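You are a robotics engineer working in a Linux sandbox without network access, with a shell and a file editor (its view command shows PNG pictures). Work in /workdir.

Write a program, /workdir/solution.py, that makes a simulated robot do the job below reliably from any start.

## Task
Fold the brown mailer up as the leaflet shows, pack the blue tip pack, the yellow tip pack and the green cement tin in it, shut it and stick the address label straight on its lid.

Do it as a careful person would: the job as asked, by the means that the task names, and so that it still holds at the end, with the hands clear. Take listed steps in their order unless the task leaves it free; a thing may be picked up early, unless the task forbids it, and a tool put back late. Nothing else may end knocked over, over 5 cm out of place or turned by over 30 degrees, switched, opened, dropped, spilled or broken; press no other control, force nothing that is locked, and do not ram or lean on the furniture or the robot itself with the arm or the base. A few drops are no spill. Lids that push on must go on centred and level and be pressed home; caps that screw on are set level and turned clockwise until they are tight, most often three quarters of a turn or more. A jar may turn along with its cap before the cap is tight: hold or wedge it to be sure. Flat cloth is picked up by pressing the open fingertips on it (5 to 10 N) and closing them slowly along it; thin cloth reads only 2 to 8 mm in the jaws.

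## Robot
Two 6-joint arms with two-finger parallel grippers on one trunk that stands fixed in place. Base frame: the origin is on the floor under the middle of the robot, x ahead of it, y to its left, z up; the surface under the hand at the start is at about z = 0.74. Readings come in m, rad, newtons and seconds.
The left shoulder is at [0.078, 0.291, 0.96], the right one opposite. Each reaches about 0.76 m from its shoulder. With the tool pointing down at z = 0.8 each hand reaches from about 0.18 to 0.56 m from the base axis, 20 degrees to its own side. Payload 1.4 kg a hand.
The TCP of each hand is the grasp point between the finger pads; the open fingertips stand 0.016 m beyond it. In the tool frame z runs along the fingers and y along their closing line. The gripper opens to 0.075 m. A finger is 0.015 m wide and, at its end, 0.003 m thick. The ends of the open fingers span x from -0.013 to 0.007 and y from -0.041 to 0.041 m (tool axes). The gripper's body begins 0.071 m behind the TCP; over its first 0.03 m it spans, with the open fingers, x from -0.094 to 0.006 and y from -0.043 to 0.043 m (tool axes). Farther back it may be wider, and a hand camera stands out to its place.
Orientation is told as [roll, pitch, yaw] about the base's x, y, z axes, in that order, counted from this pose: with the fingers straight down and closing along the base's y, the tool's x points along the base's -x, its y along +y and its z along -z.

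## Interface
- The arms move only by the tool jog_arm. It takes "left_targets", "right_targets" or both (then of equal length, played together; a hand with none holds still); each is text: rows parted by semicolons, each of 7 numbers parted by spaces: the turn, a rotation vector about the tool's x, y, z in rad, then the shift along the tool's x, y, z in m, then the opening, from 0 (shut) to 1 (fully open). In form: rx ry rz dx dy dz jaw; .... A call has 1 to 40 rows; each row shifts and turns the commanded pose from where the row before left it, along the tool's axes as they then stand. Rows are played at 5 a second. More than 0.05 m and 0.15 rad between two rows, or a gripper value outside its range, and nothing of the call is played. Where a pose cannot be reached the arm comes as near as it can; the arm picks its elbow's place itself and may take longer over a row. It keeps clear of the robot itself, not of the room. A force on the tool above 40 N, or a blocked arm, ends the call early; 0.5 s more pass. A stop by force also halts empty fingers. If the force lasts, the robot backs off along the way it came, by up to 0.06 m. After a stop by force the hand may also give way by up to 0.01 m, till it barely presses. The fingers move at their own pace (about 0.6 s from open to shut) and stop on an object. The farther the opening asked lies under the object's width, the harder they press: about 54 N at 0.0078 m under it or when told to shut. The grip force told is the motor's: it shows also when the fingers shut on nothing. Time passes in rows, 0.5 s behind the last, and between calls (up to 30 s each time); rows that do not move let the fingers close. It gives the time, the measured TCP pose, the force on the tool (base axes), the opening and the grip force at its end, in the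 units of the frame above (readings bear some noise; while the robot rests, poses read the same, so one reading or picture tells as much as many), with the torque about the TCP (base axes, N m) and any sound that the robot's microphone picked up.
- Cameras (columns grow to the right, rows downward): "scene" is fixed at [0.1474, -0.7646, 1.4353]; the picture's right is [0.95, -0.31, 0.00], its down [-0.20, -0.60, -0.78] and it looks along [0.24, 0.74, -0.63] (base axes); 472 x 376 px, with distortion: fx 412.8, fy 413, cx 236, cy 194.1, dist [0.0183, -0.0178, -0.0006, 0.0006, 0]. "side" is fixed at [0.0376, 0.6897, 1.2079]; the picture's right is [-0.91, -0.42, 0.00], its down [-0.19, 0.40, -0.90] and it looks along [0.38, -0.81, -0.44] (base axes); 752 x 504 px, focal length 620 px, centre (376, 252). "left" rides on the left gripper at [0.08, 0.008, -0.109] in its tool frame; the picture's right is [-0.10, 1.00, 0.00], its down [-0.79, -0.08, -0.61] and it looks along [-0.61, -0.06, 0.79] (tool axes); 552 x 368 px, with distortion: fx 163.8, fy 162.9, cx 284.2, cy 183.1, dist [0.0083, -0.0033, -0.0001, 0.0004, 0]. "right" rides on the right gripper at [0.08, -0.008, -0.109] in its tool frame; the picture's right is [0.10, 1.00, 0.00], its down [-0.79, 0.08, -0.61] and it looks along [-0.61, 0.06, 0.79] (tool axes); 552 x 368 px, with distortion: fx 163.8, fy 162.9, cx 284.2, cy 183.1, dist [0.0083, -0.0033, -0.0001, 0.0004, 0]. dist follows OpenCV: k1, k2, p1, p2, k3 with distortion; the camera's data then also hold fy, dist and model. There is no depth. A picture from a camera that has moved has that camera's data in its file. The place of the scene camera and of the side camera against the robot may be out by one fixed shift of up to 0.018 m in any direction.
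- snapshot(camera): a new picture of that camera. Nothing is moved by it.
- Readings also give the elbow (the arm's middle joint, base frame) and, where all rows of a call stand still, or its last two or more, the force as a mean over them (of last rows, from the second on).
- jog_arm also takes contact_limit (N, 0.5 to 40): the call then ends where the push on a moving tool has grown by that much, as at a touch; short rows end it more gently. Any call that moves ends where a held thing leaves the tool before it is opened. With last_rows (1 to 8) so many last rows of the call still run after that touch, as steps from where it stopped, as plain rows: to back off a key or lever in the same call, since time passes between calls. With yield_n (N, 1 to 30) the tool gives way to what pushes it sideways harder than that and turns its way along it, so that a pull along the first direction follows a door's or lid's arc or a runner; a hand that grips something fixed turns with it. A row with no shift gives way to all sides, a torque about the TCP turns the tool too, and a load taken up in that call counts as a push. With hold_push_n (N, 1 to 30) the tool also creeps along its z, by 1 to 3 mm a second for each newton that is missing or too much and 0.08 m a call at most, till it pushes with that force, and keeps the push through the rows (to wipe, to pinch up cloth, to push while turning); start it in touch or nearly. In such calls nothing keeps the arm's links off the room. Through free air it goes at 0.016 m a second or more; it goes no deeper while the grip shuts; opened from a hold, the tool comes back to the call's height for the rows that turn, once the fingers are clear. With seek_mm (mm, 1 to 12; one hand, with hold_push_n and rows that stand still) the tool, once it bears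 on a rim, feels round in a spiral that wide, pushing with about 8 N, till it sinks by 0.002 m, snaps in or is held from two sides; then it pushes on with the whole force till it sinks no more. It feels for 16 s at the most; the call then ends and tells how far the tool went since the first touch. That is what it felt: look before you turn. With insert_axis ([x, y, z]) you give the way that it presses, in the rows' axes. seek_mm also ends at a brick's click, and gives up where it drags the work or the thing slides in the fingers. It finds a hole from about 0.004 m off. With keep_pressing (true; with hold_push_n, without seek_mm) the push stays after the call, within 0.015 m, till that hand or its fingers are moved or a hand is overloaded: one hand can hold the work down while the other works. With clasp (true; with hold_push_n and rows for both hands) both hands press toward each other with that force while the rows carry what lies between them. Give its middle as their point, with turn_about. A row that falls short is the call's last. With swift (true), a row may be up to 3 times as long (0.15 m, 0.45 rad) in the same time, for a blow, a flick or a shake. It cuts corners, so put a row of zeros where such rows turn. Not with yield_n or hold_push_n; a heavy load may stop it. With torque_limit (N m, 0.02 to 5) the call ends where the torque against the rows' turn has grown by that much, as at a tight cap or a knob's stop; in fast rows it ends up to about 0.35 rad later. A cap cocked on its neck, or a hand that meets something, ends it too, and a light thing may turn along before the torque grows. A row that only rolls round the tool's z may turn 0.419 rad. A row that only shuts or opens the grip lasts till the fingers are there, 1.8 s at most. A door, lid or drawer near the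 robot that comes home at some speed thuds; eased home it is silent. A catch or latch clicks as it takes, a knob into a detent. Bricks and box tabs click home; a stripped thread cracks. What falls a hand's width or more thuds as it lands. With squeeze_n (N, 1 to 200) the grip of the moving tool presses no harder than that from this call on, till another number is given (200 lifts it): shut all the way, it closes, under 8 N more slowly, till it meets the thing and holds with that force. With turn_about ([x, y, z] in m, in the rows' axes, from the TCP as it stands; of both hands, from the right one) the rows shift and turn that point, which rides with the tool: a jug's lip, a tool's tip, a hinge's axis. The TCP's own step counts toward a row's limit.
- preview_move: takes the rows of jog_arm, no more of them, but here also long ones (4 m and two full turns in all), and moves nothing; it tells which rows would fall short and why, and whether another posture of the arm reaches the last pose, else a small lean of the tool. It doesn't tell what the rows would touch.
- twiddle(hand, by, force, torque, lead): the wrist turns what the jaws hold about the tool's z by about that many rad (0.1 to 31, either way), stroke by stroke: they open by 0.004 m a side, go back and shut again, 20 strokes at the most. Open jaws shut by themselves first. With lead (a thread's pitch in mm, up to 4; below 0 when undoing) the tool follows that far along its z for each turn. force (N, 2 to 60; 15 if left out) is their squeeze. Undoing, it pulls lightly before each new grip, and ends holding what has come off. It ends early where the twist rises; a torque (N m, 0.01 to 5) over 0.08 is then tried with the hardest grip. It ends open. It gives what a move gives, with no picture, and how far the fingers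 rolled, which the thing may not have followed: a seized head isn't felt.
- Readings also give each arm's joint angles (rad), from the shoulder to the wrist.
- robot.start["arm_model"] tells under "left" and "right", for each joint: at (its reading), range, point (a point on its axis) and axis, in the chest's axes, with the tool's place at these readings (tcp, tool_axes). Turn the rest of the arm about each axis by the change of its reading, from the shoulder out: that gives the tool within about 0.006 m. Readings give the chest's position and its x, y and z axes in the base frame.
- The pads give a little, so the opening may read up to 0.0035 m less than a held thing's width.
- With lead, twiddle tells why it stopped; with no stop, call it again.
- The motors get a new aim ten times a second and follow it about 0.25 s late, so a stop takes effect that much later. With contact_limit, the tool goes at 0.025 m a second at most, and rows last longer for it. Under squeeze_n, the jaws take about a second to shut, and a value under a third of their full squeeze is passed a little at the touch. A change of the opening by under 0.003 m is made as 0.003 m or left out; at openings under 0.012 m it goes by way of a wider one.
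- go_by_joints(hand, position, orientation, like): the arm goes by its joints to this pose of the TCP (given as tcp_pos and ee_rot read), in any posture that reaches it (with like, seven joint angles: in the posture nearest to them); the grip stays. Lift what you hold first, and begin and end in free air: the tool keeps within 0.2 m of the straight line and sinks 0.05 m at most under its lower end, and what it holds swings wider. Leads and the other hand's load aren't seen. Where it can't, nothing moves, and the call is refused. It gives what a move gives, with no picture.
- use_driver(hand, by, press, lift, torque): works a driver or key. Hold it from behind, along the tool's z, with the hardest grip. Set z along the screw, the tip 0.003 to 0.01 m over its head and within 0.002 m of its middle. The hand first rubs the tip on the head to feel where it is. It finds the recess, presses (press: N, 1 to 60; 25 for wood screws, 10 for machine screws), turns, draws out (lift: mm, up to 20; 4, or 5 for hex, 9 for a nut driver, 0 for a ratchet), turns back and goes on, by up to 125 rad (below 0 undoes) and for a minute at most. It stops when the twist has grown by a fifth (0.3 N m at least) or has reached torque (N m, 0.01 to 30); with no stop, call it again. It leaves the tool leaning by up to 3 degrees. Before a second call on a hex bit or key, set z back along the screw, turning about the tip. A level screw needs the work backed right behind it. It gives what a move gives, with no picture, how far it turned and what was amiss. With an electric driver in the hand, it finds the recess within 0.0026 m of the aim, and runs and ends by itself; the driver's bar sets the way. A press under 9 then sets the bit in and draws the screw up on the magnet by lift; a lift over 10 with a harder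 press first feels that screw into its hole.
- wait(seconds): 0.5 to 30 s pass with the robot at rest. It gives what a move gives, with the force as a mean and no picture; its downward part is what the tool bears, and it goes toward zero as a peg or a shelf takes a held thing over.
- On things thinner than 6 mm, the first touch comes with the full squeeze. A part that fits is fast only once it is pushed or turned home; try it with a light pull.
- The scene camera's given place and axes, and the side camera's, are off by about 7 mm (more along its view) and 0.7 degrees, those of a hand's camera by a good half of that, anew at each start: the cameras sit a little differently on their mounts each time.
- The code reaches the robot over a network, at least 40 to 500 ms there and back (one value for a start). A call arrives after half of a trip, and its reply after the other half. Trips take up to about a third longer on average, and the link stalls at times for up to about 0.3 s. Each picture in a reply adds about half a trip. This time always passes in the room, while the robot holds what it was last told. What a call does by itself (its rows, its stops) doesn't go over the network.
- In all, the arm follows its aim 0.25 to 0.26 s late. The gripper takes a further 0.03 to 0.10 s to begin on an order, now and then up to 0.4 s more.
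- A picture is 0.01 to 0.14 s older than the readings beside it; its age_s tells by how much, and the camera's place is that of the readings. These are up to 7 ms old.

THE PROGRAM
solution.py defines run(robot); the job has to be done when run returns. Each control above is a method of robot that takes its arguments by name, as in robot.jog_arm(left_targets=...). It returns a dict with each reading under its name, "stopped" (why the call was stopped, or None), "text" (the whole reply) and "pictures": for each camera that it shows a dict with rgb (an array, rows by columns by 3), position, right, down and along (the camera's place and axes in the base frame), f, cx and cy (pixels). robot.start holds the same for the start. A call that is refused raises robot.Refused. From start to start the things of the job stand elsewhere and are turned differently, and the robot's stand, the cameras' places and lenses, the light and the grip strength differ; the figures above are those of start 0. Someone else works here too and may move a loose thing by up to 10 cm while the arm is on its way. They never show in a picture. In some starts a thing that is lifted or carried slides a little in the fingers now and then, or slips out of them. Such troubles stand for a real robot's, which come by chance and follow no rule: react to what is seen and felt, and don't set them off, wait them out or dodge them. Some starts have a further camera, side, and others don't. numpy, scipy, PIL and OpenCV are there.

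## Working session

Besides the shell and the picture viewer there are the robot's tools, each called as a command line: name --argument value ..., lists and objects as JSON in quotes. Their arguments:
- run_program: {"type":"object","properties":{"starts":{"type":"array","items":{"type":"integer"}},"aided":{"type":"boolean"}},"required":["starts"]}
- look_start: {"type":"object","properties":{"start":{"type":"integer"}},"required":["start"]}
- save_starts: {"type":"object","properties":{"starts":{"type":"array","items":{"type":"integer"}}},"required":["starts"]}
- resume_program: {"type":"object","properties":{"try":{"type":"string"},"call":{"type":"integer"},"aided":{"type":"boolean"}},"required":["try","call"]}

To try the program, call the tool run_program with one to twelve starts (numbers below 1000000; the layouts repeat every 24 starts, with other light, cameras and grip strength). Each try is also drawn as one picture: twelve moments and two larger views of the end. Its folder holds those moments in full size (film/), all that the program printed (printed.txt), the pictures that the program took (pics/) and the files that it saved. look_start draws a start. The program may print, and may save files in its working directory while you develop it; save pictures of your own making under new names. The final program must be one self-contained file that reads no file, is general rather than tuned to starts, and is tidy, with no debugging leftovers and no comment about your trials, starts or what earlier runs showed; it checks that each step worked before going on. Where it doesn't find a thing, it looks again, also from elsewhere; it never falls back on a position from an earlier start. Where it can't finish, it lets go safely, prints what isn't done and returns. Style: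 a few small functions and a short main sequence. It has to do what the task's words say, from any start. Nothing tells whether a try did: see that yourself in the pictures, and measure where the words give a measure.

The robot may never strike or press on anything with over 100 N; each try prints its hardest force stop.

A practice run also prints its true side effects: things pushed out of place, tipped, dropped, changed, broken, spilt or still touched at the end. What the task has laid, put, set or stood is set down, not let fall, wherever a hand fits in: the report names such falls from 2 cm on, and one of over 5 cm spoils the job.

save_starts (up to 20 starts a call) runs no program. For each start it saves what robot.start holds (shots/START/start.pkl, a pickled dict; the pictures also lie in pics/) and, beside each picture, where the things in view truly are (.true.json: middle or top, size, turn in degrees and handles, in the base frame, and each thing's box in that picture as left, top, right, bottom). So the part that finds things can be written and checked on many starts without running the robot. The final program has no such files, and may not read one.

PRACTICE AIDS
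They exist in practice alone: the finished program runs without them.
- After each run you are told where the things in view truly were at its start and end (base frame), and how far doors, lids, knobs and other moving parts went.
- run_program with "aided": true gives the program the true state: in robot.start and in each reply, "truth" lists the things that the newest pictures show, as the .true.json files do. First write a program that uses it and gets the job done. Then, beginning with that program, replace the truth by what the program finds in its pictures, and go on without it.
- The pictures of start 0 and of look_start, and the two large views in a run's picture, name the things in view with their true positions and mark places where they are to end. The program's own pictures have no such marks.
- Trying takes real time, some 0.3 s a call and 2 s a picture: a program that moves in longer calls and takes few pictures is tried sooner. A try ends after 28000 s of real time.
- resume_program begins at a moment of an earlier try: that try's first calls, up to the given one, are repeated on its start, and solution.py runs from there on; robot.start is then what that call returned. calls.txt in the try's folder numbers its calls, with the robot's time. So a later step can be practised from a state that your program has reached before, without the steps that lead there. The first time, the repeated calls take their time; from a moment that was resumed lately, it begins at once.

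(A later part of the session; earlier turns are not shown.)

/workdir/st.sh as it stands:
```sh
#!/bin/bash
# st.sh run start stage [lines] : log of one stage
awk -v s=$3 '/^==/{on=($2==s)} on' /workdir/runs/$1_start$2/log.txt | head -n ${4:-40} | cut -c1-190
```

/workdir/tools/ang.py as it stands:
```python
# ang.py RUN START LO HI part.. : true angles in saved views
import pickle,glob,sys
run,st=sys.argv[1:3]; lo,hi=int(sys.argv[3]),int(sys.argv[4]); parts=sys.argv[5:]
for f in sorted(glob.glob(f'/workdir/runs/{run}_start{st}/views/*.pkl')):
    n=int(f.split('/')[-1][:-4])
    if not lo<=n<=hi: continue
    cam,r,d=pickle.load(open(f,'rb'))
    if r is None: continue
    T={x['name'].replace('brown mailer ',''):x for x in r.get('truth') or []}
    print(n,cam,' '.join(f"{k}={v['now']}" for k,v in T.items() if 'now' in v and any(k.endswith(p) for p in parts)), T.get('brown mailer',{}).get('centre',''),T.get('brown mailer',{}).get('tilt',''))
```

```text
truly, at the end (base frame, m): address label middle [0.415, -0.021, 0.815], turned -91.0 degrees; brown mailer right wall top middle [0.417, -0.096, 0.814], turned to 91.9 degrees (shut 90.0, open 0.0); brown mailer left wall top middle [0.421, 0.095, 0.814], turned to 92.0 degrees (shut 90.0, open 0.0); brown mailer right front ear middle [0.385, -0.095, 0.777], turned to 89.5 degrees (shut 90.0, open 0.0); brown mailer right outer wall middle [0.417, -0.099, 0.778], turned to 89.6 degrees (shut 90.0, open 0.0); brown mailer left outer wall middle [0.421, 0.098, 0.778], turned to 89.6 degrees (shut 90.0, open 0.0); brown mailer right lid wing middle [0.419, -0.087, 0.785], turned to 91.9 degrees (shut 90.0, open 0.0); brown mailer right inner wall middle [0.417, -0.092, 0.778], turned to 87.5 degrees (shut 90.0,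 open 0.0); brown mailer left inner wall middle [0.42, 0.091, 0.778], turned to 87.4 degrees (shut 90.0, open 0.0); label feeder middle [0.565, -0.371, 0.777], turned -99.0 degrees; white dye bottle middle [0.385, -0.58, 0.782], turned -90.0 degrees; brown mailer lid middle [0.419, -0.001, 0.812], turned to 91.4 degrees (shut 90.0, open 0.0); brown mailer front wall middle [0.362, 0.001, 0.778], turned to 89.3 degrees (shut 90.0, open 0.0); brown mailer tuck flap middle [0.365, 0.0, 0.777], turned to 88.3 degrees (shut 90.0, open 0.0); brown mailer back wall middle [0.475, -0.002, 0.778], turned to 91.0 degrees (shut 90.0, open 0.0); dauber brush middle [0.495, -0.58, 0.778], turned 90.0 degrees
truly, parts that move: brown mailer right front ear turns from 90 (shut) to 0 (open) degrees: -0 at the start, -6.9 to 156.2 on the way, 89.5 at the end; brown mailer right outer wall turns from 90 (shut) to 0 (open) degrees: -0 at the start, -0 to 90.5 on the way, 89.6 at the end; brown mailer left front ear turns from 90 (shut) to 0 (open) degrees: -0 at the start, -6 to 156.3 on the way, 89.5 at the end; brown mailer right wall top turns from 90 (shut) to 0 (open) degrees: 0 at the start, -3.6 to 94.9 on the way, 91.9 at the end; brown mailer right inner wall turns from 90 (shut) to 0 (open) degrees: 0 at the start, 0 to 139.6 on the way, 87.5 at the end; brown mailer left inner wall turns from 90 (shut) to 0 (open) degrees: 0 at the start, 0 to 137.7 on the way, 87.4 at the end; brown mailer left wall top turns from 90 (shut) to 0 (open) degrees: 0 at the start, -3.4 to 94.9 on the way, 92 at the end; brown mailer front wall turns from 90 (shut) to 0 (open) degrees: -0 at the start, -0 to 138.3 on the way, 89.3 at the end

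start 84: the program ran to its end; ended at 1176 s after 680 calls; force stops 0; side effects: none; picture: runs/131_start84/film.png
truly, at the start (base frame, m): brown mailer middle [0.434, -0.084, 0.741], turned -81.0 degrees; blue tip pack middle [0.406, 0.234, 0.749], turned 107.0 degrees; brown mailer inside top [0.438, -0.083, 0.743], turned -81.0 degrees; yellow tip pack middle [0.589, 0.239, 0.749], turned 104.0 degrees; green cement tin middle [0.497, 0.234, 0.748], turned -135.0 degrees; address label middle [0.57, -0.384, 0.815], turned -115.0 degrees; brown mailer front wall middle [0.342, -0.098, 0.741], turned to -0.0 degrees (shut 90.0, open 0.0); brown mailer right front ear middle [0.362, -0.217, 0.741], turned to -0.0 degrees (shut 90.0, open 0.0); brown mailer right outer wall middle [0.455, -0.217, 0.741], turned to -0.0 degrees (shut 90.0, open 0.0); brown mailer left front ear middle [0.324, 0.021, 0.741], turned to -0.0 degrees (shut 90.0, open 0.0); brown mailer right wall top middle [0.461, -0.256, 0.741], turned to 0.0 degrees (shut 90.0, open 0.0); brown mailer right inner wall middle [0.467, -0.295, 0.741], turned to 0.0 degrees (shut 90.0, open 0.0); brown mailer left outer wall middle [0.412, 0.05, 0.741], turned to -0.0 degrees (shut 90.0, open 0.0); brown mailer back wall middle [0.526, -0.069, 0.741], turned to -0.0 degrees (shut 90.0, open 0.0); brown mailer right back ear middle [0.543, -0.188, 0.741], turned to 0.0 degrees (shut 90.0, open 0.0); brown mailer left wall top middle [0.406, 0.089, 0.741], turned to 0.0 degrees (shut 90.0, open 0.0)
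truly, at the end (base frame, m): brown mailer middle [0.423, -0.008, 0.741], turned -88.0 degrees; blue tip pack middle [0.422, -0.04, 0.752], turned -178.0 degrees; address label middle [0.426, -0.033, 0.826], turned -87.0 degrees; brown mailer right wall top middle [0.427, -0.103, 0.815], turned to 89.7 degrees (shut 90.0, open 0.0); brown mailer left wall top middle [0.419, 0.087, 0.814], turned to 91.5 degrees (shut 90.0, open 0.0); brown mailer right front ear middle [0.395, -0.104, 0.777], turned to 89.5 degrees (shut 90.0, open 0.0); brown mailer right lid wing middle [0.424, -0.094, 0.796], turned to 91.1 degrees (shut 90.0, open 0.0); brown mailer right outer wall middle [0.427, -0.106, 0.778], turned to 89.6 degrees (shut 90.0, open 0.0); brown mailer left front ear middle [0.387, 0.086, 0.777], turned to 89.5 degrees (shut 90.0, open 0.0); brown mailer left lid wing middle [0.416, 0.079, 0.796], turned to 89.0 degrees (shut 90.0, open 0.0); brown mailer right inner wall middle [0.427, -0.099, 0.779], turned to 89.7 degrees (shut 90.0, open 0.0); brown mailer left outer wall middle [0.419, 0.091, 0.778], turned to 89.6 degrees (shut 90.0, open 0.0); brown mailer tuck flap middle [0.37, -0.01, 0.799], turned to 98.5 degrees (shut 90.0, open 0.0); brown mailer lid middle [0.424, -0.008, 0.823], turned to 79.7 degrees (shut 90.0, open 0.0); brown mailer front wall middle [0.366, -0.01, 0.778], turned to 89.3 degrees (shut 90.0, open 0.0); label feeder middle [0.594, -0.395, 0.777], turned -115.0 degrees
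truly, parts that move: brown mailer front wall turns from 90 (shut) to 0 (open) degrees: -0 at the start, -0 to 139.1 on the way, 89.3 at the end; brown mailer right front ear turns from 90 (shut) to 0 (open) degrees: -0 at the start, -8.8 to 156.5 on the way, 89.5 at the end; brown mailer right outer wall turns from 90 (shut) to 0 (open) degrees: -0 at the start, -0 to 90.4 on the way, 89.6 at the end; brown mailer left front ear turns from 90 (shut) to 0 (open) degrees: -0 at the start, -7.3 to 157.5 on the way, 89.5 at the end; brown mailer right wall top turns from 90 (shut) to 0 (open) degrees: 0 at the start, -3.5 to 92.2 on the way, 89.7 at the end; brown mailer right inner wall turns from 90 (shut) to 0 (open) degrees: 0 at the start, 0 to 139.3 on the way, 89.7 at the end; brown mailer left outer wall turns from 90 (shut) to 0 (open) degrees: -0 at the start, -0 to 90.4 on the way, 89.6 at the end; brown mailer back wall turns from 90 (shut) to 0 (open) degrees: -0 at the start, -0.1 to 91.1 on the way, 91 at the end
Trying again, as the right hand missed its grip.
Trying again, as the blue tip pack has moved.

start 85: the program ran to its end; ended at 979 s after 664 calls; force stops 0; side effects: none; picture: runs/131_start85/film.png
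truly, at the start (base frame, m): brown mailer middle [0.393, -0.047, 0.741], turned -57.0 degrees; blue tip pack middle [0.483, 0.269, 0.749], turned 6.0 degrees; brown mailer inside top [0.396, -0.045, 0.743], turned -57.0 degrees; yellow tip pack middle [0.682, 0.187, 0.749], turned -80.0 degrees; green cement tin middle [0.599, 0.243, 0.748], turned -159.0 degrees; address label middle [0.545, -0.369, 0.815], turned -109.0 degrees; brown mailer front wall middle [0.315, -0.098, 0.741], turned to -0.0 degrees (shut 90.0, open 0.0); brown mailer right front ear middle [0.382, -0.198, 0.741], turned to -0.0 degrees (shut 90.0, open 0.0); brown mailer left front ear middle [0.25, 0.004, 0.741], turned to -0.0 degrees (shut 90.0, open 0.0); brown mailer right outer wall middle [0.467, -0.16, 0.741], turned to -0.0 degrees (shut 90.0, open 0.0); brown mailer left outer wall middle [0.319, 0.066, 0.741], turned to -0.0 degrees (shut 90.0, open 0.0); brown mailer back wall middle [0.471, 0.004, 0.741], turned to -0.0 degrees (shut 90.0, open 0.0); brown mailer right wall top middle [0.489, -0.193, 0.741], turned to 0.0 degrees (shut 90.0, open 0.0); brown mailer left wall top middle [0.297, 0.1, 0.741], turned to 0.0 degrees (shut 90.0, open 0.0); brown mailer right back ear middle [0.535, -0.097, 0.741], turned to 0.0 degrees (shut 90.0, open 0.0); brown mailer left back ear middle [0.404, 0.104, 0.741], turned to 0.0 degrees (shut 90.0, open 0.0)
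truly, at the end (base frame, m): address label middle [0.413, -0.029, 0.815], turned -90.0 degrees; brown mailer right wall top middle [0.416, -0.099, 0.815], turned to 79.0 degrees (shut 90.0, open 0.0); brown mailer left wall top middle [0.416, 0.091, 0.814], turned to 91.2 degrees (shut 90.0, open 0.0); brown mailer right front ear middle [0.384, -0.099, 0.777], turned to 89.5 degrees (shut 90.0, open 0.0); brown mailer right outer wall middle [0.416, -0.102, 0.778], turned to 89.7 degrees (shut 90.0, open 0.0); brown mailer left outer wall middle [0.416, 0.095, 0.778], turned to 89.6 degrees (shut 90.0, open 0.0); brown mailer right inner wall middle [0.416, -0.095, 0.78], turned to 100.3 degrees (shut 90.0, open 0.0); brown mailer right lid wing middle [0.417, -0.091, 0.785], turned to 89.2 degrees (shut 90.0, open 0.0); brown mailer left inner wall middle [0.416, 0.088, 0.778], turned to 88.2 degrees (shut 90.0, open 0.0); white dye bottle middle [0.335, -0.58, 0.782], turned -90.0 degrees; label feeder middle [0.569, -0.377, 0.777], turned -109.0 degrees; brown mailer lid middle [0.416, -0.004, 0.812], turned to 91.4 degrees (shut 90.0, open 0.0); brown mailer front wall middle [0.359, -0.004, 0.778], turned to 89.3 degrees (shut 90.0, open 0.0); brown mailer tuck flap middle [0.362, -0.004, 0.777], turned to 88.3 degrees (shut 90.0, open 0.0); dauber brush middle [0.445, -0.58, 0.778], turned 90.0 degrees; brown mailer back wall middle [0.471, -0.004, 0.778], turned to 91.0 degrees (shut 90.0, open 0.0)
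truly, parts that move: brown mailer front wall turns from 90 (shut) to 0 (open) degrees: -0 at the start, -0 to 138.2 on the way, 89.3 at the end; brown mailer right front ear turns from 90 (shut) to 0 (open) degrees: -0 at the start, -6.8 to 156.7 on the way, 89.5 at the end; brown mailer left front ear turns from 90 (shut) to 0 (open) degrees: -0 at the start, -5.9 to 157 on the way, 89.5 at the end; brown mailer right outer wall turns from 90 (shut) to 0 (open) degrees: -0 at the start, -0 to 90.5 on the way, 89.7 at the end; brown mailer left outer wall turns from 90 (shut) to 0 (open) degrees: -0 at the start, -0 to 90.5 on the way, 89.6 at the end; brown mailer back wall turns from 90 (shut) to 0 (open) degrees: -0 at the start, -0 to 91.1 on the way, 91 at the end; brown mailer right wall top turns from 90 (shut) to 0 (open) degrees: 0 at the start, -3.5 to 80.3 on the way, 79 at the end; brown mailer left wall top turns from 90 (shut) to 0 (open) degrees: 0 at the start, -1.3 to 92.7 on the way, 91.2 at the end

start 86: the program ran to its end; ended at 797 s after 534 calls; force stops 0; side effects: none; picture: runs/131_start86/film.png
truly, at the start (base frame, m): brown mailer middle [0.392, 0.033, 0.741], turned -65.0 degrees; blue tip pack middle [0.456, 0.353, 0.749], turned 115.0 degrees; brown mailer inside top [0.396, 0.035, 0.743], turned -65.0 degrees; yellow tip pack middle [0.653, 0.331, 0.749], turned -21.0 degrees; green cement tin middle [0.76, 0.339, 0.748], turned -170.0 degrees; address label middle [0.598, -0.198, 0.815], turned -81.0 degrees; brown mailer left inner wall middle [0.303, 0.228, 0.741], turned to 0.0 degrees (shut 90.0, open 0.0); brown mailer left wall top middle [0.319, 0.192, 0.741], turned to 0.0 degrees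 (shut 90.0, open 0.0); brown mailer left outer wall middle [0.336, 0.156, 0.741], turned to -0.0 degrees (shut 90.0, open 0.0); brown mailer front wall middle [0.308, -0.005, 0.741], turned to -0.0 degrees (shut 90.0, open 0.0); brown mailer left back ear middle [0.425, 0.181, 0.741], turned to 0.0 degrees (shut 90.0, open 0.0); brown mailer left front ear middle [0.259, 0.104, 0.741], turned to -0.0 degrees (shut 90.0, open 0.0); brown mailer right front ear middle [0.359, -0.114, 0.741], turned to -0.0 degrees (shut 90.0, open 0.0); brown mailer left lid wing middle [0.512, 0.213, 0.741], turned to 0.0 degrees (shut 90.0, open 0.0); brown mailer right outer wall middle [0.448, -0.09, 0.741], turned to -0.0 degrees (shut 90.0, open 0.0); brown mailer right wall top middle [0.465, -0.126, 0.741], turned to 0.0 degrees (shut 90.0, open 0.0)
truly, at the end (base frame, m): brown mailer middle [0.403, -0.002, 0.741], turned -89.0 degrees; blue tip pack middle [0.403, -0.035, 0.752], turned -179.0 degrees; brown mailer inside top [0.407, -0.002, 0.743], turned -89.0 degrees; yellow tip pack middle [0.402, 0.035, 0.752], turned 0.0 degrees; green cement tin middle [0.77, 0.337, 0.749], turned -180.0 degrees; address label middle [0.598, -0.198, 0.815], turned -81.0 degrees; brown mailer left lid wing middle [0.46, 0.113, 0.869], turned to 0.7 degrees (shut 90.0, open 0.0); brown mailer right lid wing middle [0.464, -0.115, 0.869], turned to 0.3 degrees (shut 90.0, open 0.0); brown mailer left wall top middle [0.401, 0.093, 0.815], turned to 90.2 degrees (shut 90.0, open 0.0); brown mailer right wall top middle [0.404, -0.097, 0.814], turned to 91.5 degrees (shut 90.0, open 0.0); white dye bottle middle [0.385, -0.48, 0.782], turned -90.0 degrees; brown mailer left outer wall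 middle [0.401, 0.097, 0.778], turned to 89.6 degrees (shut 90.0, open 0.0); brown mailer right outer wall middle [0.404, -0.1, 0.778], turned to 89.6 degrees (shut 90.0, open 0.0); brown mailer left inner wall middle [0.401, 0.09, 0.779], turned to 89.3 degrees (shut 90.0, open 0.0); brown mailer right inner wall middle [0.404, -0.093, 0.778], turned to 87.9 degrees (shut 90.0, open 0.0); brown mailer right back ear middle [0.436, -0.096, 0.777], turned to 89.5 degrees (shut 90.0, open 0.0)
truly, parts that move: brown mailer left inner wall turns from 90 (shut) to 0 (open) degrees: 0 at the start, 0 to 136.9 on the way, 89.3 at the end; brown mailer left wall top turns from 90 (shut) to 0 (open) degrees: 0 at the start, -1.8 to 94.9 on the way, 90.2 at the end; brown mailer left outer wall turns from 90 (shut) to 0 (open) degrees: -0 at the start, -0 to 90.4 on the way, 89.6 at the end; brown mailer front wall turns from 90 (shut) to 0 (open) degrees: -0 at the start, -0 to 138.2 on the way, 89.3 at the end; brown mailer left back ear turns from 90 (shut) to 0 (open) degrees: 0 at the start, 0 to 172 on the way, 89.5 at the end; brown mailer left front ear turns from 90 (shut) to 0 (open) degrees: -0 at the start, -5.8 to 156.2 on the way, 89.5 at the end; brown mailer right front ear turns from 90 (shut) to 0 (open) degrees: -0 at the start, -6.7 to 156.5 on the way, 89.5 at the end; brown mailer left lid wing turns from 90 (shut) to 0 (open) degrees: 0 at the start, 0 to 0.8 on the way, 0.7 at the end
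Trying again, as the left hand cannot reach.
Trying again, as the left hand cannot reach.
Trying again, as the left hand cannot reach.
Trying again, as the left hand cannot reach.
FAILED at stage 16 the left hand cannot reach

start 87: the program ran to its end; ended at 1281 s after 698 calls; force stops 0; side effects: none; picture: runs/131_start87/film.png
truly, at the start (base frame, m): brown mailer middle [0.41, -0.035, 0.741], turned -73.0 degrees; blue tip pack middle [0.408, 0.296, 0.749], turned 3.0 degrees; brown mailer inside top [0.414, -0.034, 0.743], turned -73.0 degrees; yellow tip pack middle [0.469, 0.226, 0.749], turned -2.0 degrees; green cement tin middle [0.578, 0.285, 0.748], turned -112.0 degrees; address label middle [0.278, -0.305, 0.815], turned -68.0 degrees; brown mailer front wall middle [0.321, -0.062, 0.741], turned to 0.0 degrees (shut 90.0, open 0.0); brown mailer left inner wall middle [0.348, 0.169, 0.741], turned to 0.0 degrees (shut 90.0, open 0.0); brown mailer right front ear middle [0.357, -0.177, 0.741], turned to -0.0 degrees (shut 90.0, open 0.0); brown mailer left wall top middle [0.359, 0.132, 0.741], turned to 0.0 degrees (shut 90.0, open 0.0); brown mailer right outer wall middle [0.449, -0.165, 0.741], turned to -0.0 degrees (shut 90.0, open 0.0); label feeder middle [0.302, -0.296, 0.777], turned -68.0 degrees; brown mailer left outer wall middle [0.371, 0.094, 0.741], turned to -0.0 degrees (shut 90.0, open 0.0); brown mailer left front ear middle [0.287, 0.053, 0.741], turned to -0.0 degrees (shut 90.0, open 0.0); brown mailer left back ear middle [0.463, 0.106, 0.741], turned to 0.0 degrees (shut 90.0, open 0.0); brown mailer right wall top middle [0.461, -0.203, 0.741], turned to 0.0 degrees (shut 90.0, open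 0.0)
truly, at the end (base frame, m): brown mailer middle [0.431, 0.0, 0.741], turned -52.0 degrees; address label middle [0.444, -0.016, 0.815], turned -52.0 degrees; label feeder middle [0.302, -0.296, 0.777], turned -68.0 degrees; brown mailer left wall top middle [0.372, 0.075, 0.815], turned to 79.7 degrees (shut 90.0, open 0.0); brown mailer left outer wall middle [0.37, 0.077, 0.778], turned to 89.7 degrees (shut 90.0, open 0.0); brown mailer left inner wall middle [0.375, 0.072, 0.78], turned to 99.6 degrees (shut 90.0, open 0.0); brown mailer left front ear middle [0.348, 0.055, 0.777], turned to 89.5 degrees (shut 90.0, open 0.0); brown mailer right front ear middle [0.466, -0.094, 0.777], turned to 89.5 degrees (shut 90.0, open 0.0); brown mailer right wall top middle [0.49, -0.075, 0.814], turned to 91.8 degrees (shut 90.0, open 0.0); brown mailer front wall middle [0.387, -0.035, 0.778], turned to 89.3 degrees (shut 90.0, open 0.0); white dye bottle middle [0.285, -0.58, 0.782], turned -90.0 degrees; brown mailer tuck flap middle [0.389, -0.034, 0.777], turned to 88.3 degrees (shut 90.0, open 0.0); brown mailer right outer wall middle [0.492, -0.077, 0.778], turned to 89.6 degrees (shut 90.0, open 0.0); brown mailer right inner wall middle [0.488, -0.072, 0.778], turned to 87.7 degrees (shut 90.0, open 0.0); dauber brush middle [0.395, -0.58, 0.778], turned 90.0 degrees; brown mailer lid middle [0.432, 0.0, 0.812], turned to 91.3 degrees (shut 90.0, open 0.0)
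truly, parts that move: brown mailer front wall turns from 90 (shut) to 0 (open) degrees: 0 at the start, 0 to 138.3 on the way, 89.3 at the end; brown mailer left inner wall turns from 90 (shut) to 0 (open) degrees: 0 at the start, 0 to 140.3 on the way, 99.6 at the end; brown mailer right front ear turns from 90 (shut) to 0 (open) degrees: -0 at the start, -7.3 to 156.3 on the way, 89.5 at the end; brown mailer left wall top turns from 90 (shut) to 0 (open) degrees: 0 at the start, -3.6 to 80.6 on the way, 79.7 at the end; brown mailer right outer wall turns from 90 (shut) to 0 (open) degrees: -0 at the start, -0 to 90.4 on the way, 89.6 at the end; brown mailer left outer wall turns from 90 (shut) to 0 (open) degrees: -0 at the start, -0 to 90.4 on the way, 89.7 at the end; brown mailer left front ear turns from 90 (shut) to 0 (open) degrees: -0 at the start, -5.9 to 155.9 on the way, 89.5 at the end; brown mailer left back ear turns from 90 (shut) to 0 (open) degrees: 0 at the start, 0 to 172 on the way, 89.5 at the end
Trying again, as the left hand missed its grip.
Trying again, as the left hand missed its grip.

start 88: the program ran to its end; ended at 1013 s after 649 calls; force stops 0; side effects: none; picture: runs/131_start88/film.png
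truly, at the start (base frame, m): brown mailer middle [0.345, 0.038, 0.741], turned -104.0 degrees; blue tip pack middle [0.487, 0.39, 0.749], turned 175.0 degrees; brown mailer inside top [0.349, 0.037, 0.743], turned -104.0 degrees; yellow tip pack middle [0.533, 0.248, 0.749], turned 47.0 degrees; green cement tin middle [0.645, 0.288, 0.748], turned 135.0 degrees; address label middle [0.391, -0.273, 0.815], turned -78.0 degrees; brown mailer right front ear middle [0.227, -0.056, 0.741], turned to -0.0 degrees (shut 90.0, open 0.0); brown mailer right outer wall middle [0.312, -0.093, 0.741], turned to -0.0 degrees (shut 90.0, open 0.0); brown mailer front wall middle [0.255, 0.061, 0.741], turned to -0.0 degrees (shut 90.0, open 0.0); brown mailer right wall top middle [0.302, -0.131, 0.741], turned to 0.0 degrees (shut 90.0, open 0.0); brown mailer right inner wall middle [0.292, -0.169, 0.741], turned to 0.0 degrees (shut 90.0, open 0.0); brown mailer right back ear middle [0.404, -0.101, 0.741], turned to 0.0 degrees (shut 90.0, open 0.0); brown mailer back wall middle [0.435, 0.015, 0.741], turned to -0.0 degrees (shut 90.0, open 0.0); brown mailer left front ear middle [0.286, 0.177, 0.741], turned to -0.0 degrees (shut 90.0, open 0.0); brown mailer left inner wall middle [0.398, 0.245, 0.741], turned to 0.0 degrees (shut 90.0, open 0.0); brown mailer left wall top middle [0.388, 0.207, 0.741], turned to 0.0 degrees (shut 90.0, open 0.0)
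truly, at the end (base frame, m): address label middle [0.413, -0.023, 0.815], turned -91.0 degrees; label feeder middle [0.417, -0.268, 0.777], turned -78.0 degrees; white dye bottle middle [0.335, -0.48, 0.782], turned -90.0 degrees; brown mailer right wall top middle [0.416, -0.097, 0.814], turned to 91.8 degrees (shut 90.0, open 0.0); brown mailer left wall top middle [0.418, 0.093, 0.815], turned to 89.7 degrees (shut 90.0, open 0.0); brown mailer right front ear middle [0.384, -0.097, 0.777], turned to 89.5 degrees (shut 90.0, open 0.0); brown mailer right outer wall middle [0.416, -0.1, 0.778], turned to 89.6 degrees (shut 90.0, open 0.0); brown mailer left outer wall middle [0.418, 0.097, 0.778], turned to 89.6 degrees (shut 90.0, open 0.0); brown mailer right lid wing middle [0.418, -0.089, 0.785], turned to 89.2 degrees (shut 90.0, open 0.0); brown mailer right inner wall middle [0.416, -0.093, 0.778], turned to 87.6 degrees (shut 90.0, open 0.0); brown mailer left inner wall middle [0.418, 0.09, 0.779], turned to 89.7 degrees (shut 90.0, open 0.0); dauber brush middle [0.445, -0.48, 0.778], turned 90.0 degrees; brown polish tin middle [0.335, -0.57, 0.757], turned 90.0 degrees; brown mailer lid middle [0.417, -0.002, 0.812], turned to 91.4 degrees (shut 90.0, open 0.0); brown mailer front wall middle [0.36, -0.001, 0.778], turned to 89.3 degrees (shut 90.0, open 0.0); brown mailer tuck flap middle [0.363, -0.001, 0.777], turned to 88.3 degrees (shut 90.0, open 0.0)
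truly, parts that move: brown mailer right front ear turns from 90 (shut) to 0 (open) degrees: -0 at the start, -5.8 to 155.4 on the way, 89.5 at the end; brown mailer right outer wall turns from 90 (shut) to 0 (open) degrees: -0 at the start, -0 to 90.5 on the way, 89.6 at the end; brown mailer front wall turns from 90 (shut) to 0 (open) degrees: -0 at the start, -0 to 137.7 on the way, 89.3 at the end; brown mailer right wall top turns from 90 (shut) to 0 (open) degrees: 0 at the start, -1.1 to 94.9 on the way, 91.8 at the end; brown mailer right inner wall turns from 90 (shut) to 0 (open) degrees: 0 at the start, 0 to 136.3 on the way, 87.6 at the end; brown mailer right back ear turns from 90 (shut) to 0 (open) degrees: 0 at the start, 0 to 172 on the way, 89.5 at the end; brown mailer back wall turns from 90 (shut) to 0 (open) degrees: -0 at the start, -0 to 91.1 on the way, 91 at the end; brown mailer left front ear turns from 90 (shut) to 0 (open) degrees: -0 at the start, -5 to 156.6 on the way, 89.5 at the end
Trying again, as a move was cut short: out of reach.

start 89: the program ran to its end; ended at 1035 s after 630 calls; force stops 0; side effects: none; picture: runs/131_start89/film.png
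truly, at the start (base frame, m): brown mailer middle [0.451, 0.073, 0.741], turned -114.0 degrees; blue tip pack middle [0.385, 0.319, 0.749], turned -45.0 degrees; brown mailer inside top [0.454, 0.071, 0.743], turned -114.0 degrees; yellow tip pack middle [0.746, 0.346, 0.749], turned 0.0 degrees; green cement tin middle [0.69, 0.236, 0.748], turned -110.0 degrees; address label middle [0.535, -0.326, 0.815], turned -97.0 degrees; brown mailer right front ear middle [0.318, 0.0, 0.741], turned to -0.0 degrees (shut 90.0, open 0.0); brown mailer right wall top middle [0.38, -0.087, 0.741], turned to 0.0 degrees (shut 90.0, open 0.0); brown mailer right outer wall middle [0.396, -0.05, 0.741], turned to -0.0 degrees (shut 90.0, open 0.0); brown mailer right inner wall middle [0.364, -0.123, 0.741], turned to 0.0 degrees (shut 90.0, open 0.0); brown mailer front wall middle [0.366, 0.111, 0.741], turned to -0.0 degrees (shut 90.0, open 0.0); brown mailer left front ear middle [0.415, 0.22, 0.741], turned to -0.0 degrees (shut 90.0, open 0.0); brown mailer right back ear middle [0.486, -0.074, 0.741], turned to 0.0 degrees (shut 90.0, open 0.0); brown mailer back wall middle [0.536, 0.035, 0.741], turned to -0.0 degrees (shut 90.0, open 0.0); brown mailer left outer wall middle [0.505, 0.196, 0.741], turned to -0.0 degrees (shut 90.0, open 0.0); brown mailer left wall top middle [0.521, 0.233, 0.741], turned to 0.0 degrees (shut 90.0, open 0.0)
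truly, at the end (base frame, m): brown mailer middle [0.406, 0.0, 0.741], turned -89.0 degrees; address label middle [0.404, -0.02, 0.815], turned -89.0 degrees; brown mailer right wall top middle [0.408, -0.096, 0.814], turned to 91.9 degrees (shut 90.0, open 0.0); brown mailer left wall top middle [0.404, 0.095, 0.814], turned to 90.8 degrees (shut 90.0, open 0.0); brown mailer right front ear middle [0.376, -0.096, 0.777], turned to 89.5 degrees (shut 90.0, open 0.0); brown mailer right outer wall middle [0.408, -0.099, 0.778], turned to 89.6 degrees (shut 90.0, open 0.0); brown mailer right lid wing middle [0.41, -0.088, 0.785], turned to 89.2 degrees (shut 90.0, open 0.0); brown mailer left outer wall middle [0.404, 0.098, 0.778], turned to 89.6 degrees (shut 90.0, open 0.0); brown mailer right inner wall middle [0.408, -0.092, 0.778], turned to 87.6 degrees (shut 90.0, open 0.0); brown mailer left inner wall middle [0.404, 0.091, 0.778], turned to 88.7 degrees (shut 90.0, open 0.0); label feeder middle [0.561, -0.329, 0.777], turned -97.0 degrees; white dye bottle middle [0.435, -0.53, 0.782], turned -90.0 degrees; brown mailer lid middle [0.406, 0.0, 0.812], turned to 91.4 degrees (shut 90.0, open 0.0); brown mailer front wall middle [0.349, -0.002, 0.778], turned to 89.3 degrees (shut 90.0, open 0.0); brown mailer tuck flap middle [0.352, -0.001, 0.777], turned to 88.2 degrees (shut 90.0, open 0.0); brown mailer back wall middle [0.462, 0.001, 0.778], turned to 91.0 degrees (shut 90.0, open 0.0)
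truly, parts that move: brown mailer right front ear turns from 90 (shut) to 0 (open) degrees: -0 at the start, -6.6 to 157 on the way, 89.5 at the end; brown mailer right wall top turns from 90 (shut) to 0 (open) degrees: 0 at the start, -3.4 to 94.3 on the way, 91.9 at the end; brown mailer right outer wall turns from 90 (shut) to 0 (open) degrees: -0 at the start, -0 to 90.5 on the way, 89.6 at the end; brown mailer right inner wall turns from 90 (shut) to 0 (open) degrees: 0 at the start, 0 to 136.8 on the way, 87.6 at the end; brown mailer front wall turns from 90 (shut) to 0 (open) degrees: -0 at the start, -0 to 138.1 on the way, 89.3 at the end; brown mailer left front ear turns from 90 (shut) to 0 (open) degrees: -0 at the start, -5.7 to 156.4 on the way, 89.5 at the end; brown mailer right back ear turns from 90 (shut) to 0 (open) degrees: 0 at the start, 0 to 172 on the way, 89.5 at the end; brown mailer back wall turns from 90 (shut) to 0 (open) degrees: -0 at the start, -0 to 91.1 on the way, 91 at the end
```

```bash
cd /workdir; ./st.sh 131 78 12 34 | cut -c1-175; echo; ./st.sh 131 81 14 14 | cut -c1-150; ./st.sh 131 86 16 10 | cut -c1-150
```

```text
== 12 close_first_side call 290 t 559.3
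  pair 18 0 0.36 [37 124 6 54] 0.47 [237 123 137 213] [314]
  look 293 l q0.93 n120 [402 -10] -91.0 err[0 -2] -0.2 
  pinch 294 l [-96 90 24] d[-1 -1 0] F[0 0 0] w1.9 | [404 -7 741] -91 tilt0 FR72 lbe89 lfe82 li23 lo35 rbe90
  swung 296 l [-101 18 41] d[0 -1 0] F[0 0 -6] w1.9 | [404 -7 741] -91 tilt0 BA45 FR72 lbe74 lfe82 li23 lo35 rbe90
  look 299 rs q0.92 n322 [402 -8] -90.7 err[0 -1] -0.0 BA45(45) lbe77(74) lo35(35)
  pair 17 0 0.65 [42 90 8 123] 0.75 [37 125 -5 54] [102]
  look 301 r q0.97 n99 [402 -7] -90.5 err[0 -1] -0.7 
  pinch 302 r [96 64 39] d[0 -1 -3] F[0 0 1] w1.9 | [404 -7 741] -90 tilt0 BA45 FR72 lbe74 lfe82 li23 lo35 rbe88
  swung 305 r [99 19 33] d[0 -1 -3] F[0 -2 -4] w1.9 | [404 -7 742] -91 tilt0 BA88 FR72 lbe82 lfe82 li23 lo35 rbe82 rfe82
  look 308 ls q0.89 n185 [399 -7] -91.4 err[-3 0] -0.7 FR59(72) BA87(88) lbe77(82) rbe84(82) ro40(33)
  pair 1 0 0.92 [89 138 2 107] 0.70 [42 68 -6 162] [39]
  look 310 l q0.96 n179 [403 -7] -90.7 err[2 0] 0.0 FR70(72) ro40(33)
  on 311 l [-102 -51 76] d[-1 -1 0] F[0 0 -4] w45.1 | [403 -7 741] -91 tilt0 BA88 FR72 lbe82 lfe82 li23 lo35 rbe82 rfe82
  both 313 l [-99 10 74] d[2 -10 5] F[-1 3 -15] w44.9 | [403 -7 741] -91 tilt0 BA88 FR92 lbe82 lfe88 li23 lo33 rbe82 rfe88
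  pinch 315 r [98 2 26] d[1 -1 -2] F[0 -1 1] w1.9 | [403 -7 741] -91 tilt0 BA40 FR92 lbe82 lfe88 li23 lo33 rbe82 rfe89
  look 321 lsS q0.94 n509 [402 -7] -90.8 err[1 0] -0.1 FR92(92) BA40(40) lfe82(88) rfe89(89) rbe89(82) ro32(32)
  FAILED 321 the walls are not held upright
  look 327 lrsS q0.95 n591 [402 -7] -90.7 err[1 0] -0.0 FR89(92) lfe82(88) lo32 rbe86(82)
  look 331 lrsS q0.96 n590 [401 -7] -90.7 err[1 0] -0.0 lfe82(88) rbe83(82)
  pair 1 0 0.92 [88 174 44 114] 0.92 [48 71 -6 162] [39]
  look 333 l q0.99 n171 [401 -8] -90.8 err[0 -1] -0.1 lfe82(88) lbe78(82)
  on 334 l [-100 -14 63] d[1 0 0] F[0 0 -4] w44.9 | [403 -7 741] -91 tilt0 BA40 FR92 lbe82 lfe88 li23 lo33 rbe82 rfe89
  both 336 l [-99 23 69] d[2 2 -1] F[0 -1 -11] w44.6 | [403 -7 741] -91 tilt0 BA40 FR92 lbe82 lfe88 li23 lo33 rbe82 rfe89
  pinch 338 r [96 3 26] d[-1 0 -2] F[0 -1 1] w1.9 | [403 -7 741] -91 tilt0 BA40 FR92 lbe82 lfe88 li23 lo33 rbe82 rfe89
  look 344 lsS q0.96 n516 [401 -8] -90.6 err[1 -1] -0.9 lfe82(88) lbe78(82) rbe89(82)
  FAILED 344 the walls are not held upright
  look 350 lrsS q0.95 n565 [401 -8] -90.5 err[1 -1] -0.8 FR83(92) lfe82(88) rbe87(82)
  look 354 lrsS q0.97 n564 [401 -8] -90.5 err[1 -1] -0.8 FR83(92) lfe82(88) rbe84(82)
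  pair 1 0 0.91 [89 167 45 113] 0.91 [48 69 -6 162] [39]
  look 356 l q0.97 n172 [401 -8] -90.6 err[1 -2] -0.8 FR91(92) lfe82(88) lbe78(82)
  on 357 l [-100 -21 67] d[1 0 0] F[0 0 -4] w44.9 | [402 -7 741] -90 tilt0 BA40 FR92 lbe82 lfe88 li23 lo33 rbe82 rfe89
  both 359 l [-98 21 70] d[3 0 1] F[-1 0 -12] w44.6 | [402 -7 741] -90 tilt0 BA40 FR92 lbe82 lfe88 li23 lo33 rbe82 rfe89
  pinch 361 r [96 2 25] d[-1 -1 -3] F[0 -1 1] w1.9 | [402 -7 741] -90 tilt0 BA40 FR92 lbe82 lfe88 li23 lo33 rbe82 rfe89

== 14 pack blue tip pack call 402 t 608.2
  look 405 r q0.96 n165 [397 -47] -88.8 err[1 -1] 0.0 
  pinch 406 r [94 -8 51] d[-1 2 1] F[0 0 0] w8.8 | [406 -45 742] -89 tilt0 
  look 411 rs q0.92 n278 [399 -1] -90.1 err[0 0] -0.3 
  found btp 0.37 [382 171] 68 err [0 0] -0.0
  found btp 0.53 [171 243] -0 err [-211 72] -68.7
  FAILED 418 the blue tip pack has moved
  look 424 lrsS q0.96 n752 [400 0] -90.2 err[1 1] -0.4 
  look 428 lrsS q0.96 n752 [400 0] -90.3 err[1 1] -0.5 
  found btp 0.28 [383 172] 68 err [0 1] -0.1
  found btp 0.51 [196 249] 5 err [-186 78] -63.5
  FAILED 434 the blue tip pack has moved
  look 440 lrsS q0.95 n752 [400 0] -90.3 err[1 1] -0.5 
  look 444 lrsS q0.96 n740 [400 0] -90.3 err[1 1] -0.5 
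== 16 pack green cement tin call 467 t 737.2
  found gct 0.51 [757 341] 0 err [0 -1] -9.6
  pair 84 84 0.10 [-1 42 30 340] 0.10 [-1 42 30 340] [99]
  travel l 0.7 c [13 183] [7 21] [122 21]
  astray 471 l [-326 369 66] d[3 1 9] F[0 4 -3] w75.0 | [403 -2 741] -89 tilt0 
  anchor 473 left [0 0 0] 1.1
  found gct 0.21 [746 341] 0 err [-10 -1] -9.6
  pinch 477 l [-329 357 12] d[0 0 0] F[0 -2 1] w44.8 | [403 -2 741] -89 tilt0 
  found gct 0.42 [767 339] 0 err [1 -1] 0.4
  look 486 ls q0.94 n244 [400 0] -88.9 err[0 -1] 0.6 
```

```bash
cd /workdir && for s in 18 21 22 23; do ./st.sh 131 84 $s 30 | cut -c1-170 | tail -7; done; python3 tools/ang.py 131 84 590 700 lid flap | grep lid= | awk '{printf "%s %s %s %s; ", $1,$3,$4,$5}'; echo; ./st.sh 131 85 13 30 | cut -c1-170 | tail -9;  ./st.sh 131 87 12 50 | cut -c1-170 | tail -8
```

```text
  follow 120 l [-54 17 163] d[1 -4 -3] F[0 1 -5] w45.0 | [407 -22 741] -88 tilt0 lw89 LI7 rw91 TU122
  sandwich 582 l [-52 3 144] d[3 -2 0] F[0 1 -6] w24.0 | [407 -22 741] -88 tilt0 lw89 LI21 rw91 TU142
  swung 584 l [-52 -30 80] d[1 0 -4] F[1 1 -2] w24.3 | [407 -22 741] -88 tilt0 lw89 LI70 rw91 TU141
  upright 586 l [-54 -20 99] d[1 -2 -9] F[0 0 -1] w36.3 | [408 -22 741] -88 tilt0 lw89 LI73 rw91 TU103
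  opened 588 l [-54 -20 100] d[1 -2 -8] F[0 -1 -2] w70.5 | [401 -22 741] -85 tilt0 lw89 LI71 rw91 TU104
  closed 591 l [-53 -25 73] d[2 0 -4] F[0 0 -13] w70.8 | [401 -22 741] -85 tilt0 lw89 LI91 rw91 TU88
  look 596 lsS q0.98 n391 [387 -19] -85.0 err[1 -1] 0.1 LI91(91) TU89(88)
== 21 press_label call 656 t 1137.3
  look 661 lsS q0.76 n383 [415 -4] -85.6 err[1 0] 0.4 
== 22 shut_lid call 664 t 1155.0
  pair 1 0 0.33 [92 145 17 180] 0.57 [229 123 186 254] [270]
  look 666 l q0.81 n126 [409 -4] -87.3 err[1 0] 0.7 
  look 671 lsS q0.83 n389 [409 -4] -87.4 err[1 -1] 0.6 LI91(80)
== 23 check_label call 671 t 1163.2
  pair 0 0 0.26 [182 165 79 205] 0.57 [229 123 182 254] [154]
  look 675 lsS q0.80 n376 [409 -4] -87.6 err[1 -1] 0.4 
  label [27.3  3.4  1.1] 2048.4668
DONE 1174.8
594 lid=91.3 tuck flap=88.3; 595 lid=91.3 tuck flap=88.3; 596 lid=91.3 tuck flap=88.3; 598 lid=91.3 tuck flap=88.3; 599 lid=91.3 tuck flap=88.3; 600 lid=91.3 tuck flap=88.3; 602 lid=91.3 tuck flap=88.3; 605 lid=91.3 tuck flap=88.3; 611 lid=91.0 tuck flap=88.7; 612 lid=91.0 tuck flap=88.7; 613 lid=91.0 tuck flap=88.7; 616 lid=91.0 tuck flap=88.7; 617 lid=91.0 tuck flap=88.7; 618 lid=91.0 tuck flap=88.7; 620 lid=91.0 [0.426, -0.009,; 621 lid=91.0 [0.426, -0.009,; 624 lid=91.0 [0.426, -0.009,; 626 lid=91.0 [0.426, -0.009,; 628 lid=91.0 [0.426, -0.009,; 629 lid=91.0 [0.426, -0.009,; 630 lid=91.0 [0.426, -0.009,; 631 lid=91.0 [0.426, -0.009,; 632 lid=91.0 [0.426, -0.009,; 634 lid=91.0 tuck flap=88.7; 636 lid=91.0 tuck flap=88.7; 637 lid=91.0 tuck flap=88.7; 638 lid=91.0 tuck flap=88.7; 640 lid=91.0 tuck flap=88.7; 642 lid=91.5 tuck flap=88.1; 649 lid=91.4 tuck flap=88.2; 658 lid=79.9 tuck flap=98.4; 659 lid=79.9 tuck flap=98.4; 660 lid=79.9 tuck flap=98.4; 661 lid=79.9 tuck flap=98.4; 666 lid=84.9 tuck flap=94.4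; 669 lid=79.7 tuck flap=98.5; 670 lid=79.7 tuck flap=98.5; 671 lid=79.7 tuck flap=98.5; 673 lid=79.7 tuck flap=98.5; 674 lid=79.7 tuck flap=98.5; 675 lid=79.7 tuck flap=98.5; 676 lid=79.7 tuck flap=98.5; 679 tuck flap=98.5 lid=79.7; 680 tuck flap=98.5 lid=79.7; 
  pinch 407 r [91 15 38] d[4 4 5] F[-1 1 -2] w8.6 | [402 -15 741] -90 tilt0 rbe90 rfe90 ri124 ro90 rt55
  press 410 r [94 -37 69] d[3 -3 -8] F[0 0 -28] w8.6 | [402 -15 741] -90 tilt0 rbe90 rfe90 ri120 ro90 rt60
  press 412 r [86 -37 67] d[-4 -3 -10] F[2 0 -25] w17.2 | [402 -15 741] -90 tilt0 rbe90 rfe90 ri106 ro90 rt70
  press 414 r [82 -36 71] d[-9 -2 -6] F[2 0 -28] w34.1 | [402 -15 741] -90 tilt0 rbe90 rfe90 ri105 ro90 rt71
  press 416 r [93 -38 68] d[3 -4 -9] F[0 1 -28] w8.6 | [401 -15 741] -90 tilt0 rbe90 rfe90 ri111 ro90 rt69
  press 418 r [88 -38 68] d[-2 -4 -9] F[3 1 -26] w16.9 | [401 -15 741] -90 tilt0 rbe90 rfe90 ri109 ro90 rt70
  press 420 r [82 -36 71] d[-9 -2 -6] F[1 0 -29] w33.8 | [401 -15 741] -90 tilt0 rbe90 rfe90 ri109 ro90 rt70
  NOTE 422 heard: click, click
  press 422 r [93 -38 67] d[2 -4 -10] F[1 1 -27] w9.1 | [401 -15 741] -90 tilt0 rbe90 rfe90 ri100 ro90 rt80
  press 403 l [-94 -38 70] d[-1 -4 -7] F[-1 0 -28] w8.7 | [398 -7 741] -90 tilt0 BA88 FR88 lbe90 lfe90 li111 lo90 lt69 rbe88 rfe88
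  press 405 l [-88 -37 70] d[6 -3 -7] F[-4 2 -27] w16.7 | [398 -7 741] -90 tilt0 BA88 FR88 lbe90 lfe90 li109 lo90 lt70 rbe88 rfe88
  press 407 l [-84 -37 71] d[9 -3 -6] F[-3 0 -27] w34.2 | [398 -7 741] -90 tilt0 BA88 FR88 lbe90 lfe90 li109 lo90 lt70 rbe88 rfe88
  press 409 l [-94 -38 71] d[-1 -4 -6] F[-1 1 -29] w8.4 | [398 -7 741] -90 tilt0 BA88 FR88 lbe90 lfe90 li111 lo90 lt69 rbe88 rfe88
  press 411 l [-88 -38 70] d[5 -4 -7] F[-4 2 -26] w16.7 | [398 -7 741] -90 tilt0 BA88 FR88 lbe90 lfe90 li109 lo90 lt70 rbe88 rfe88
  press 413 l [-83 -37 72] d[10 -3 -5] F[-3 1 -28] w34.2 | [398 -7 741] -90 tilt0 BA88 FR88 lbe90 lfe90 li109 lo90 lt70 rbe88 rfe88
  NOTE 415 heard: click, click
  press 415 l [-94 -39 69] d[-1 -5 -8] F[-2 1 -27] w9.1 | [398 -7 741] -90 tilt0 BA88 FR88 lbe90 lfe90 li100 lo90 lt80 rbe88 rfe88
```

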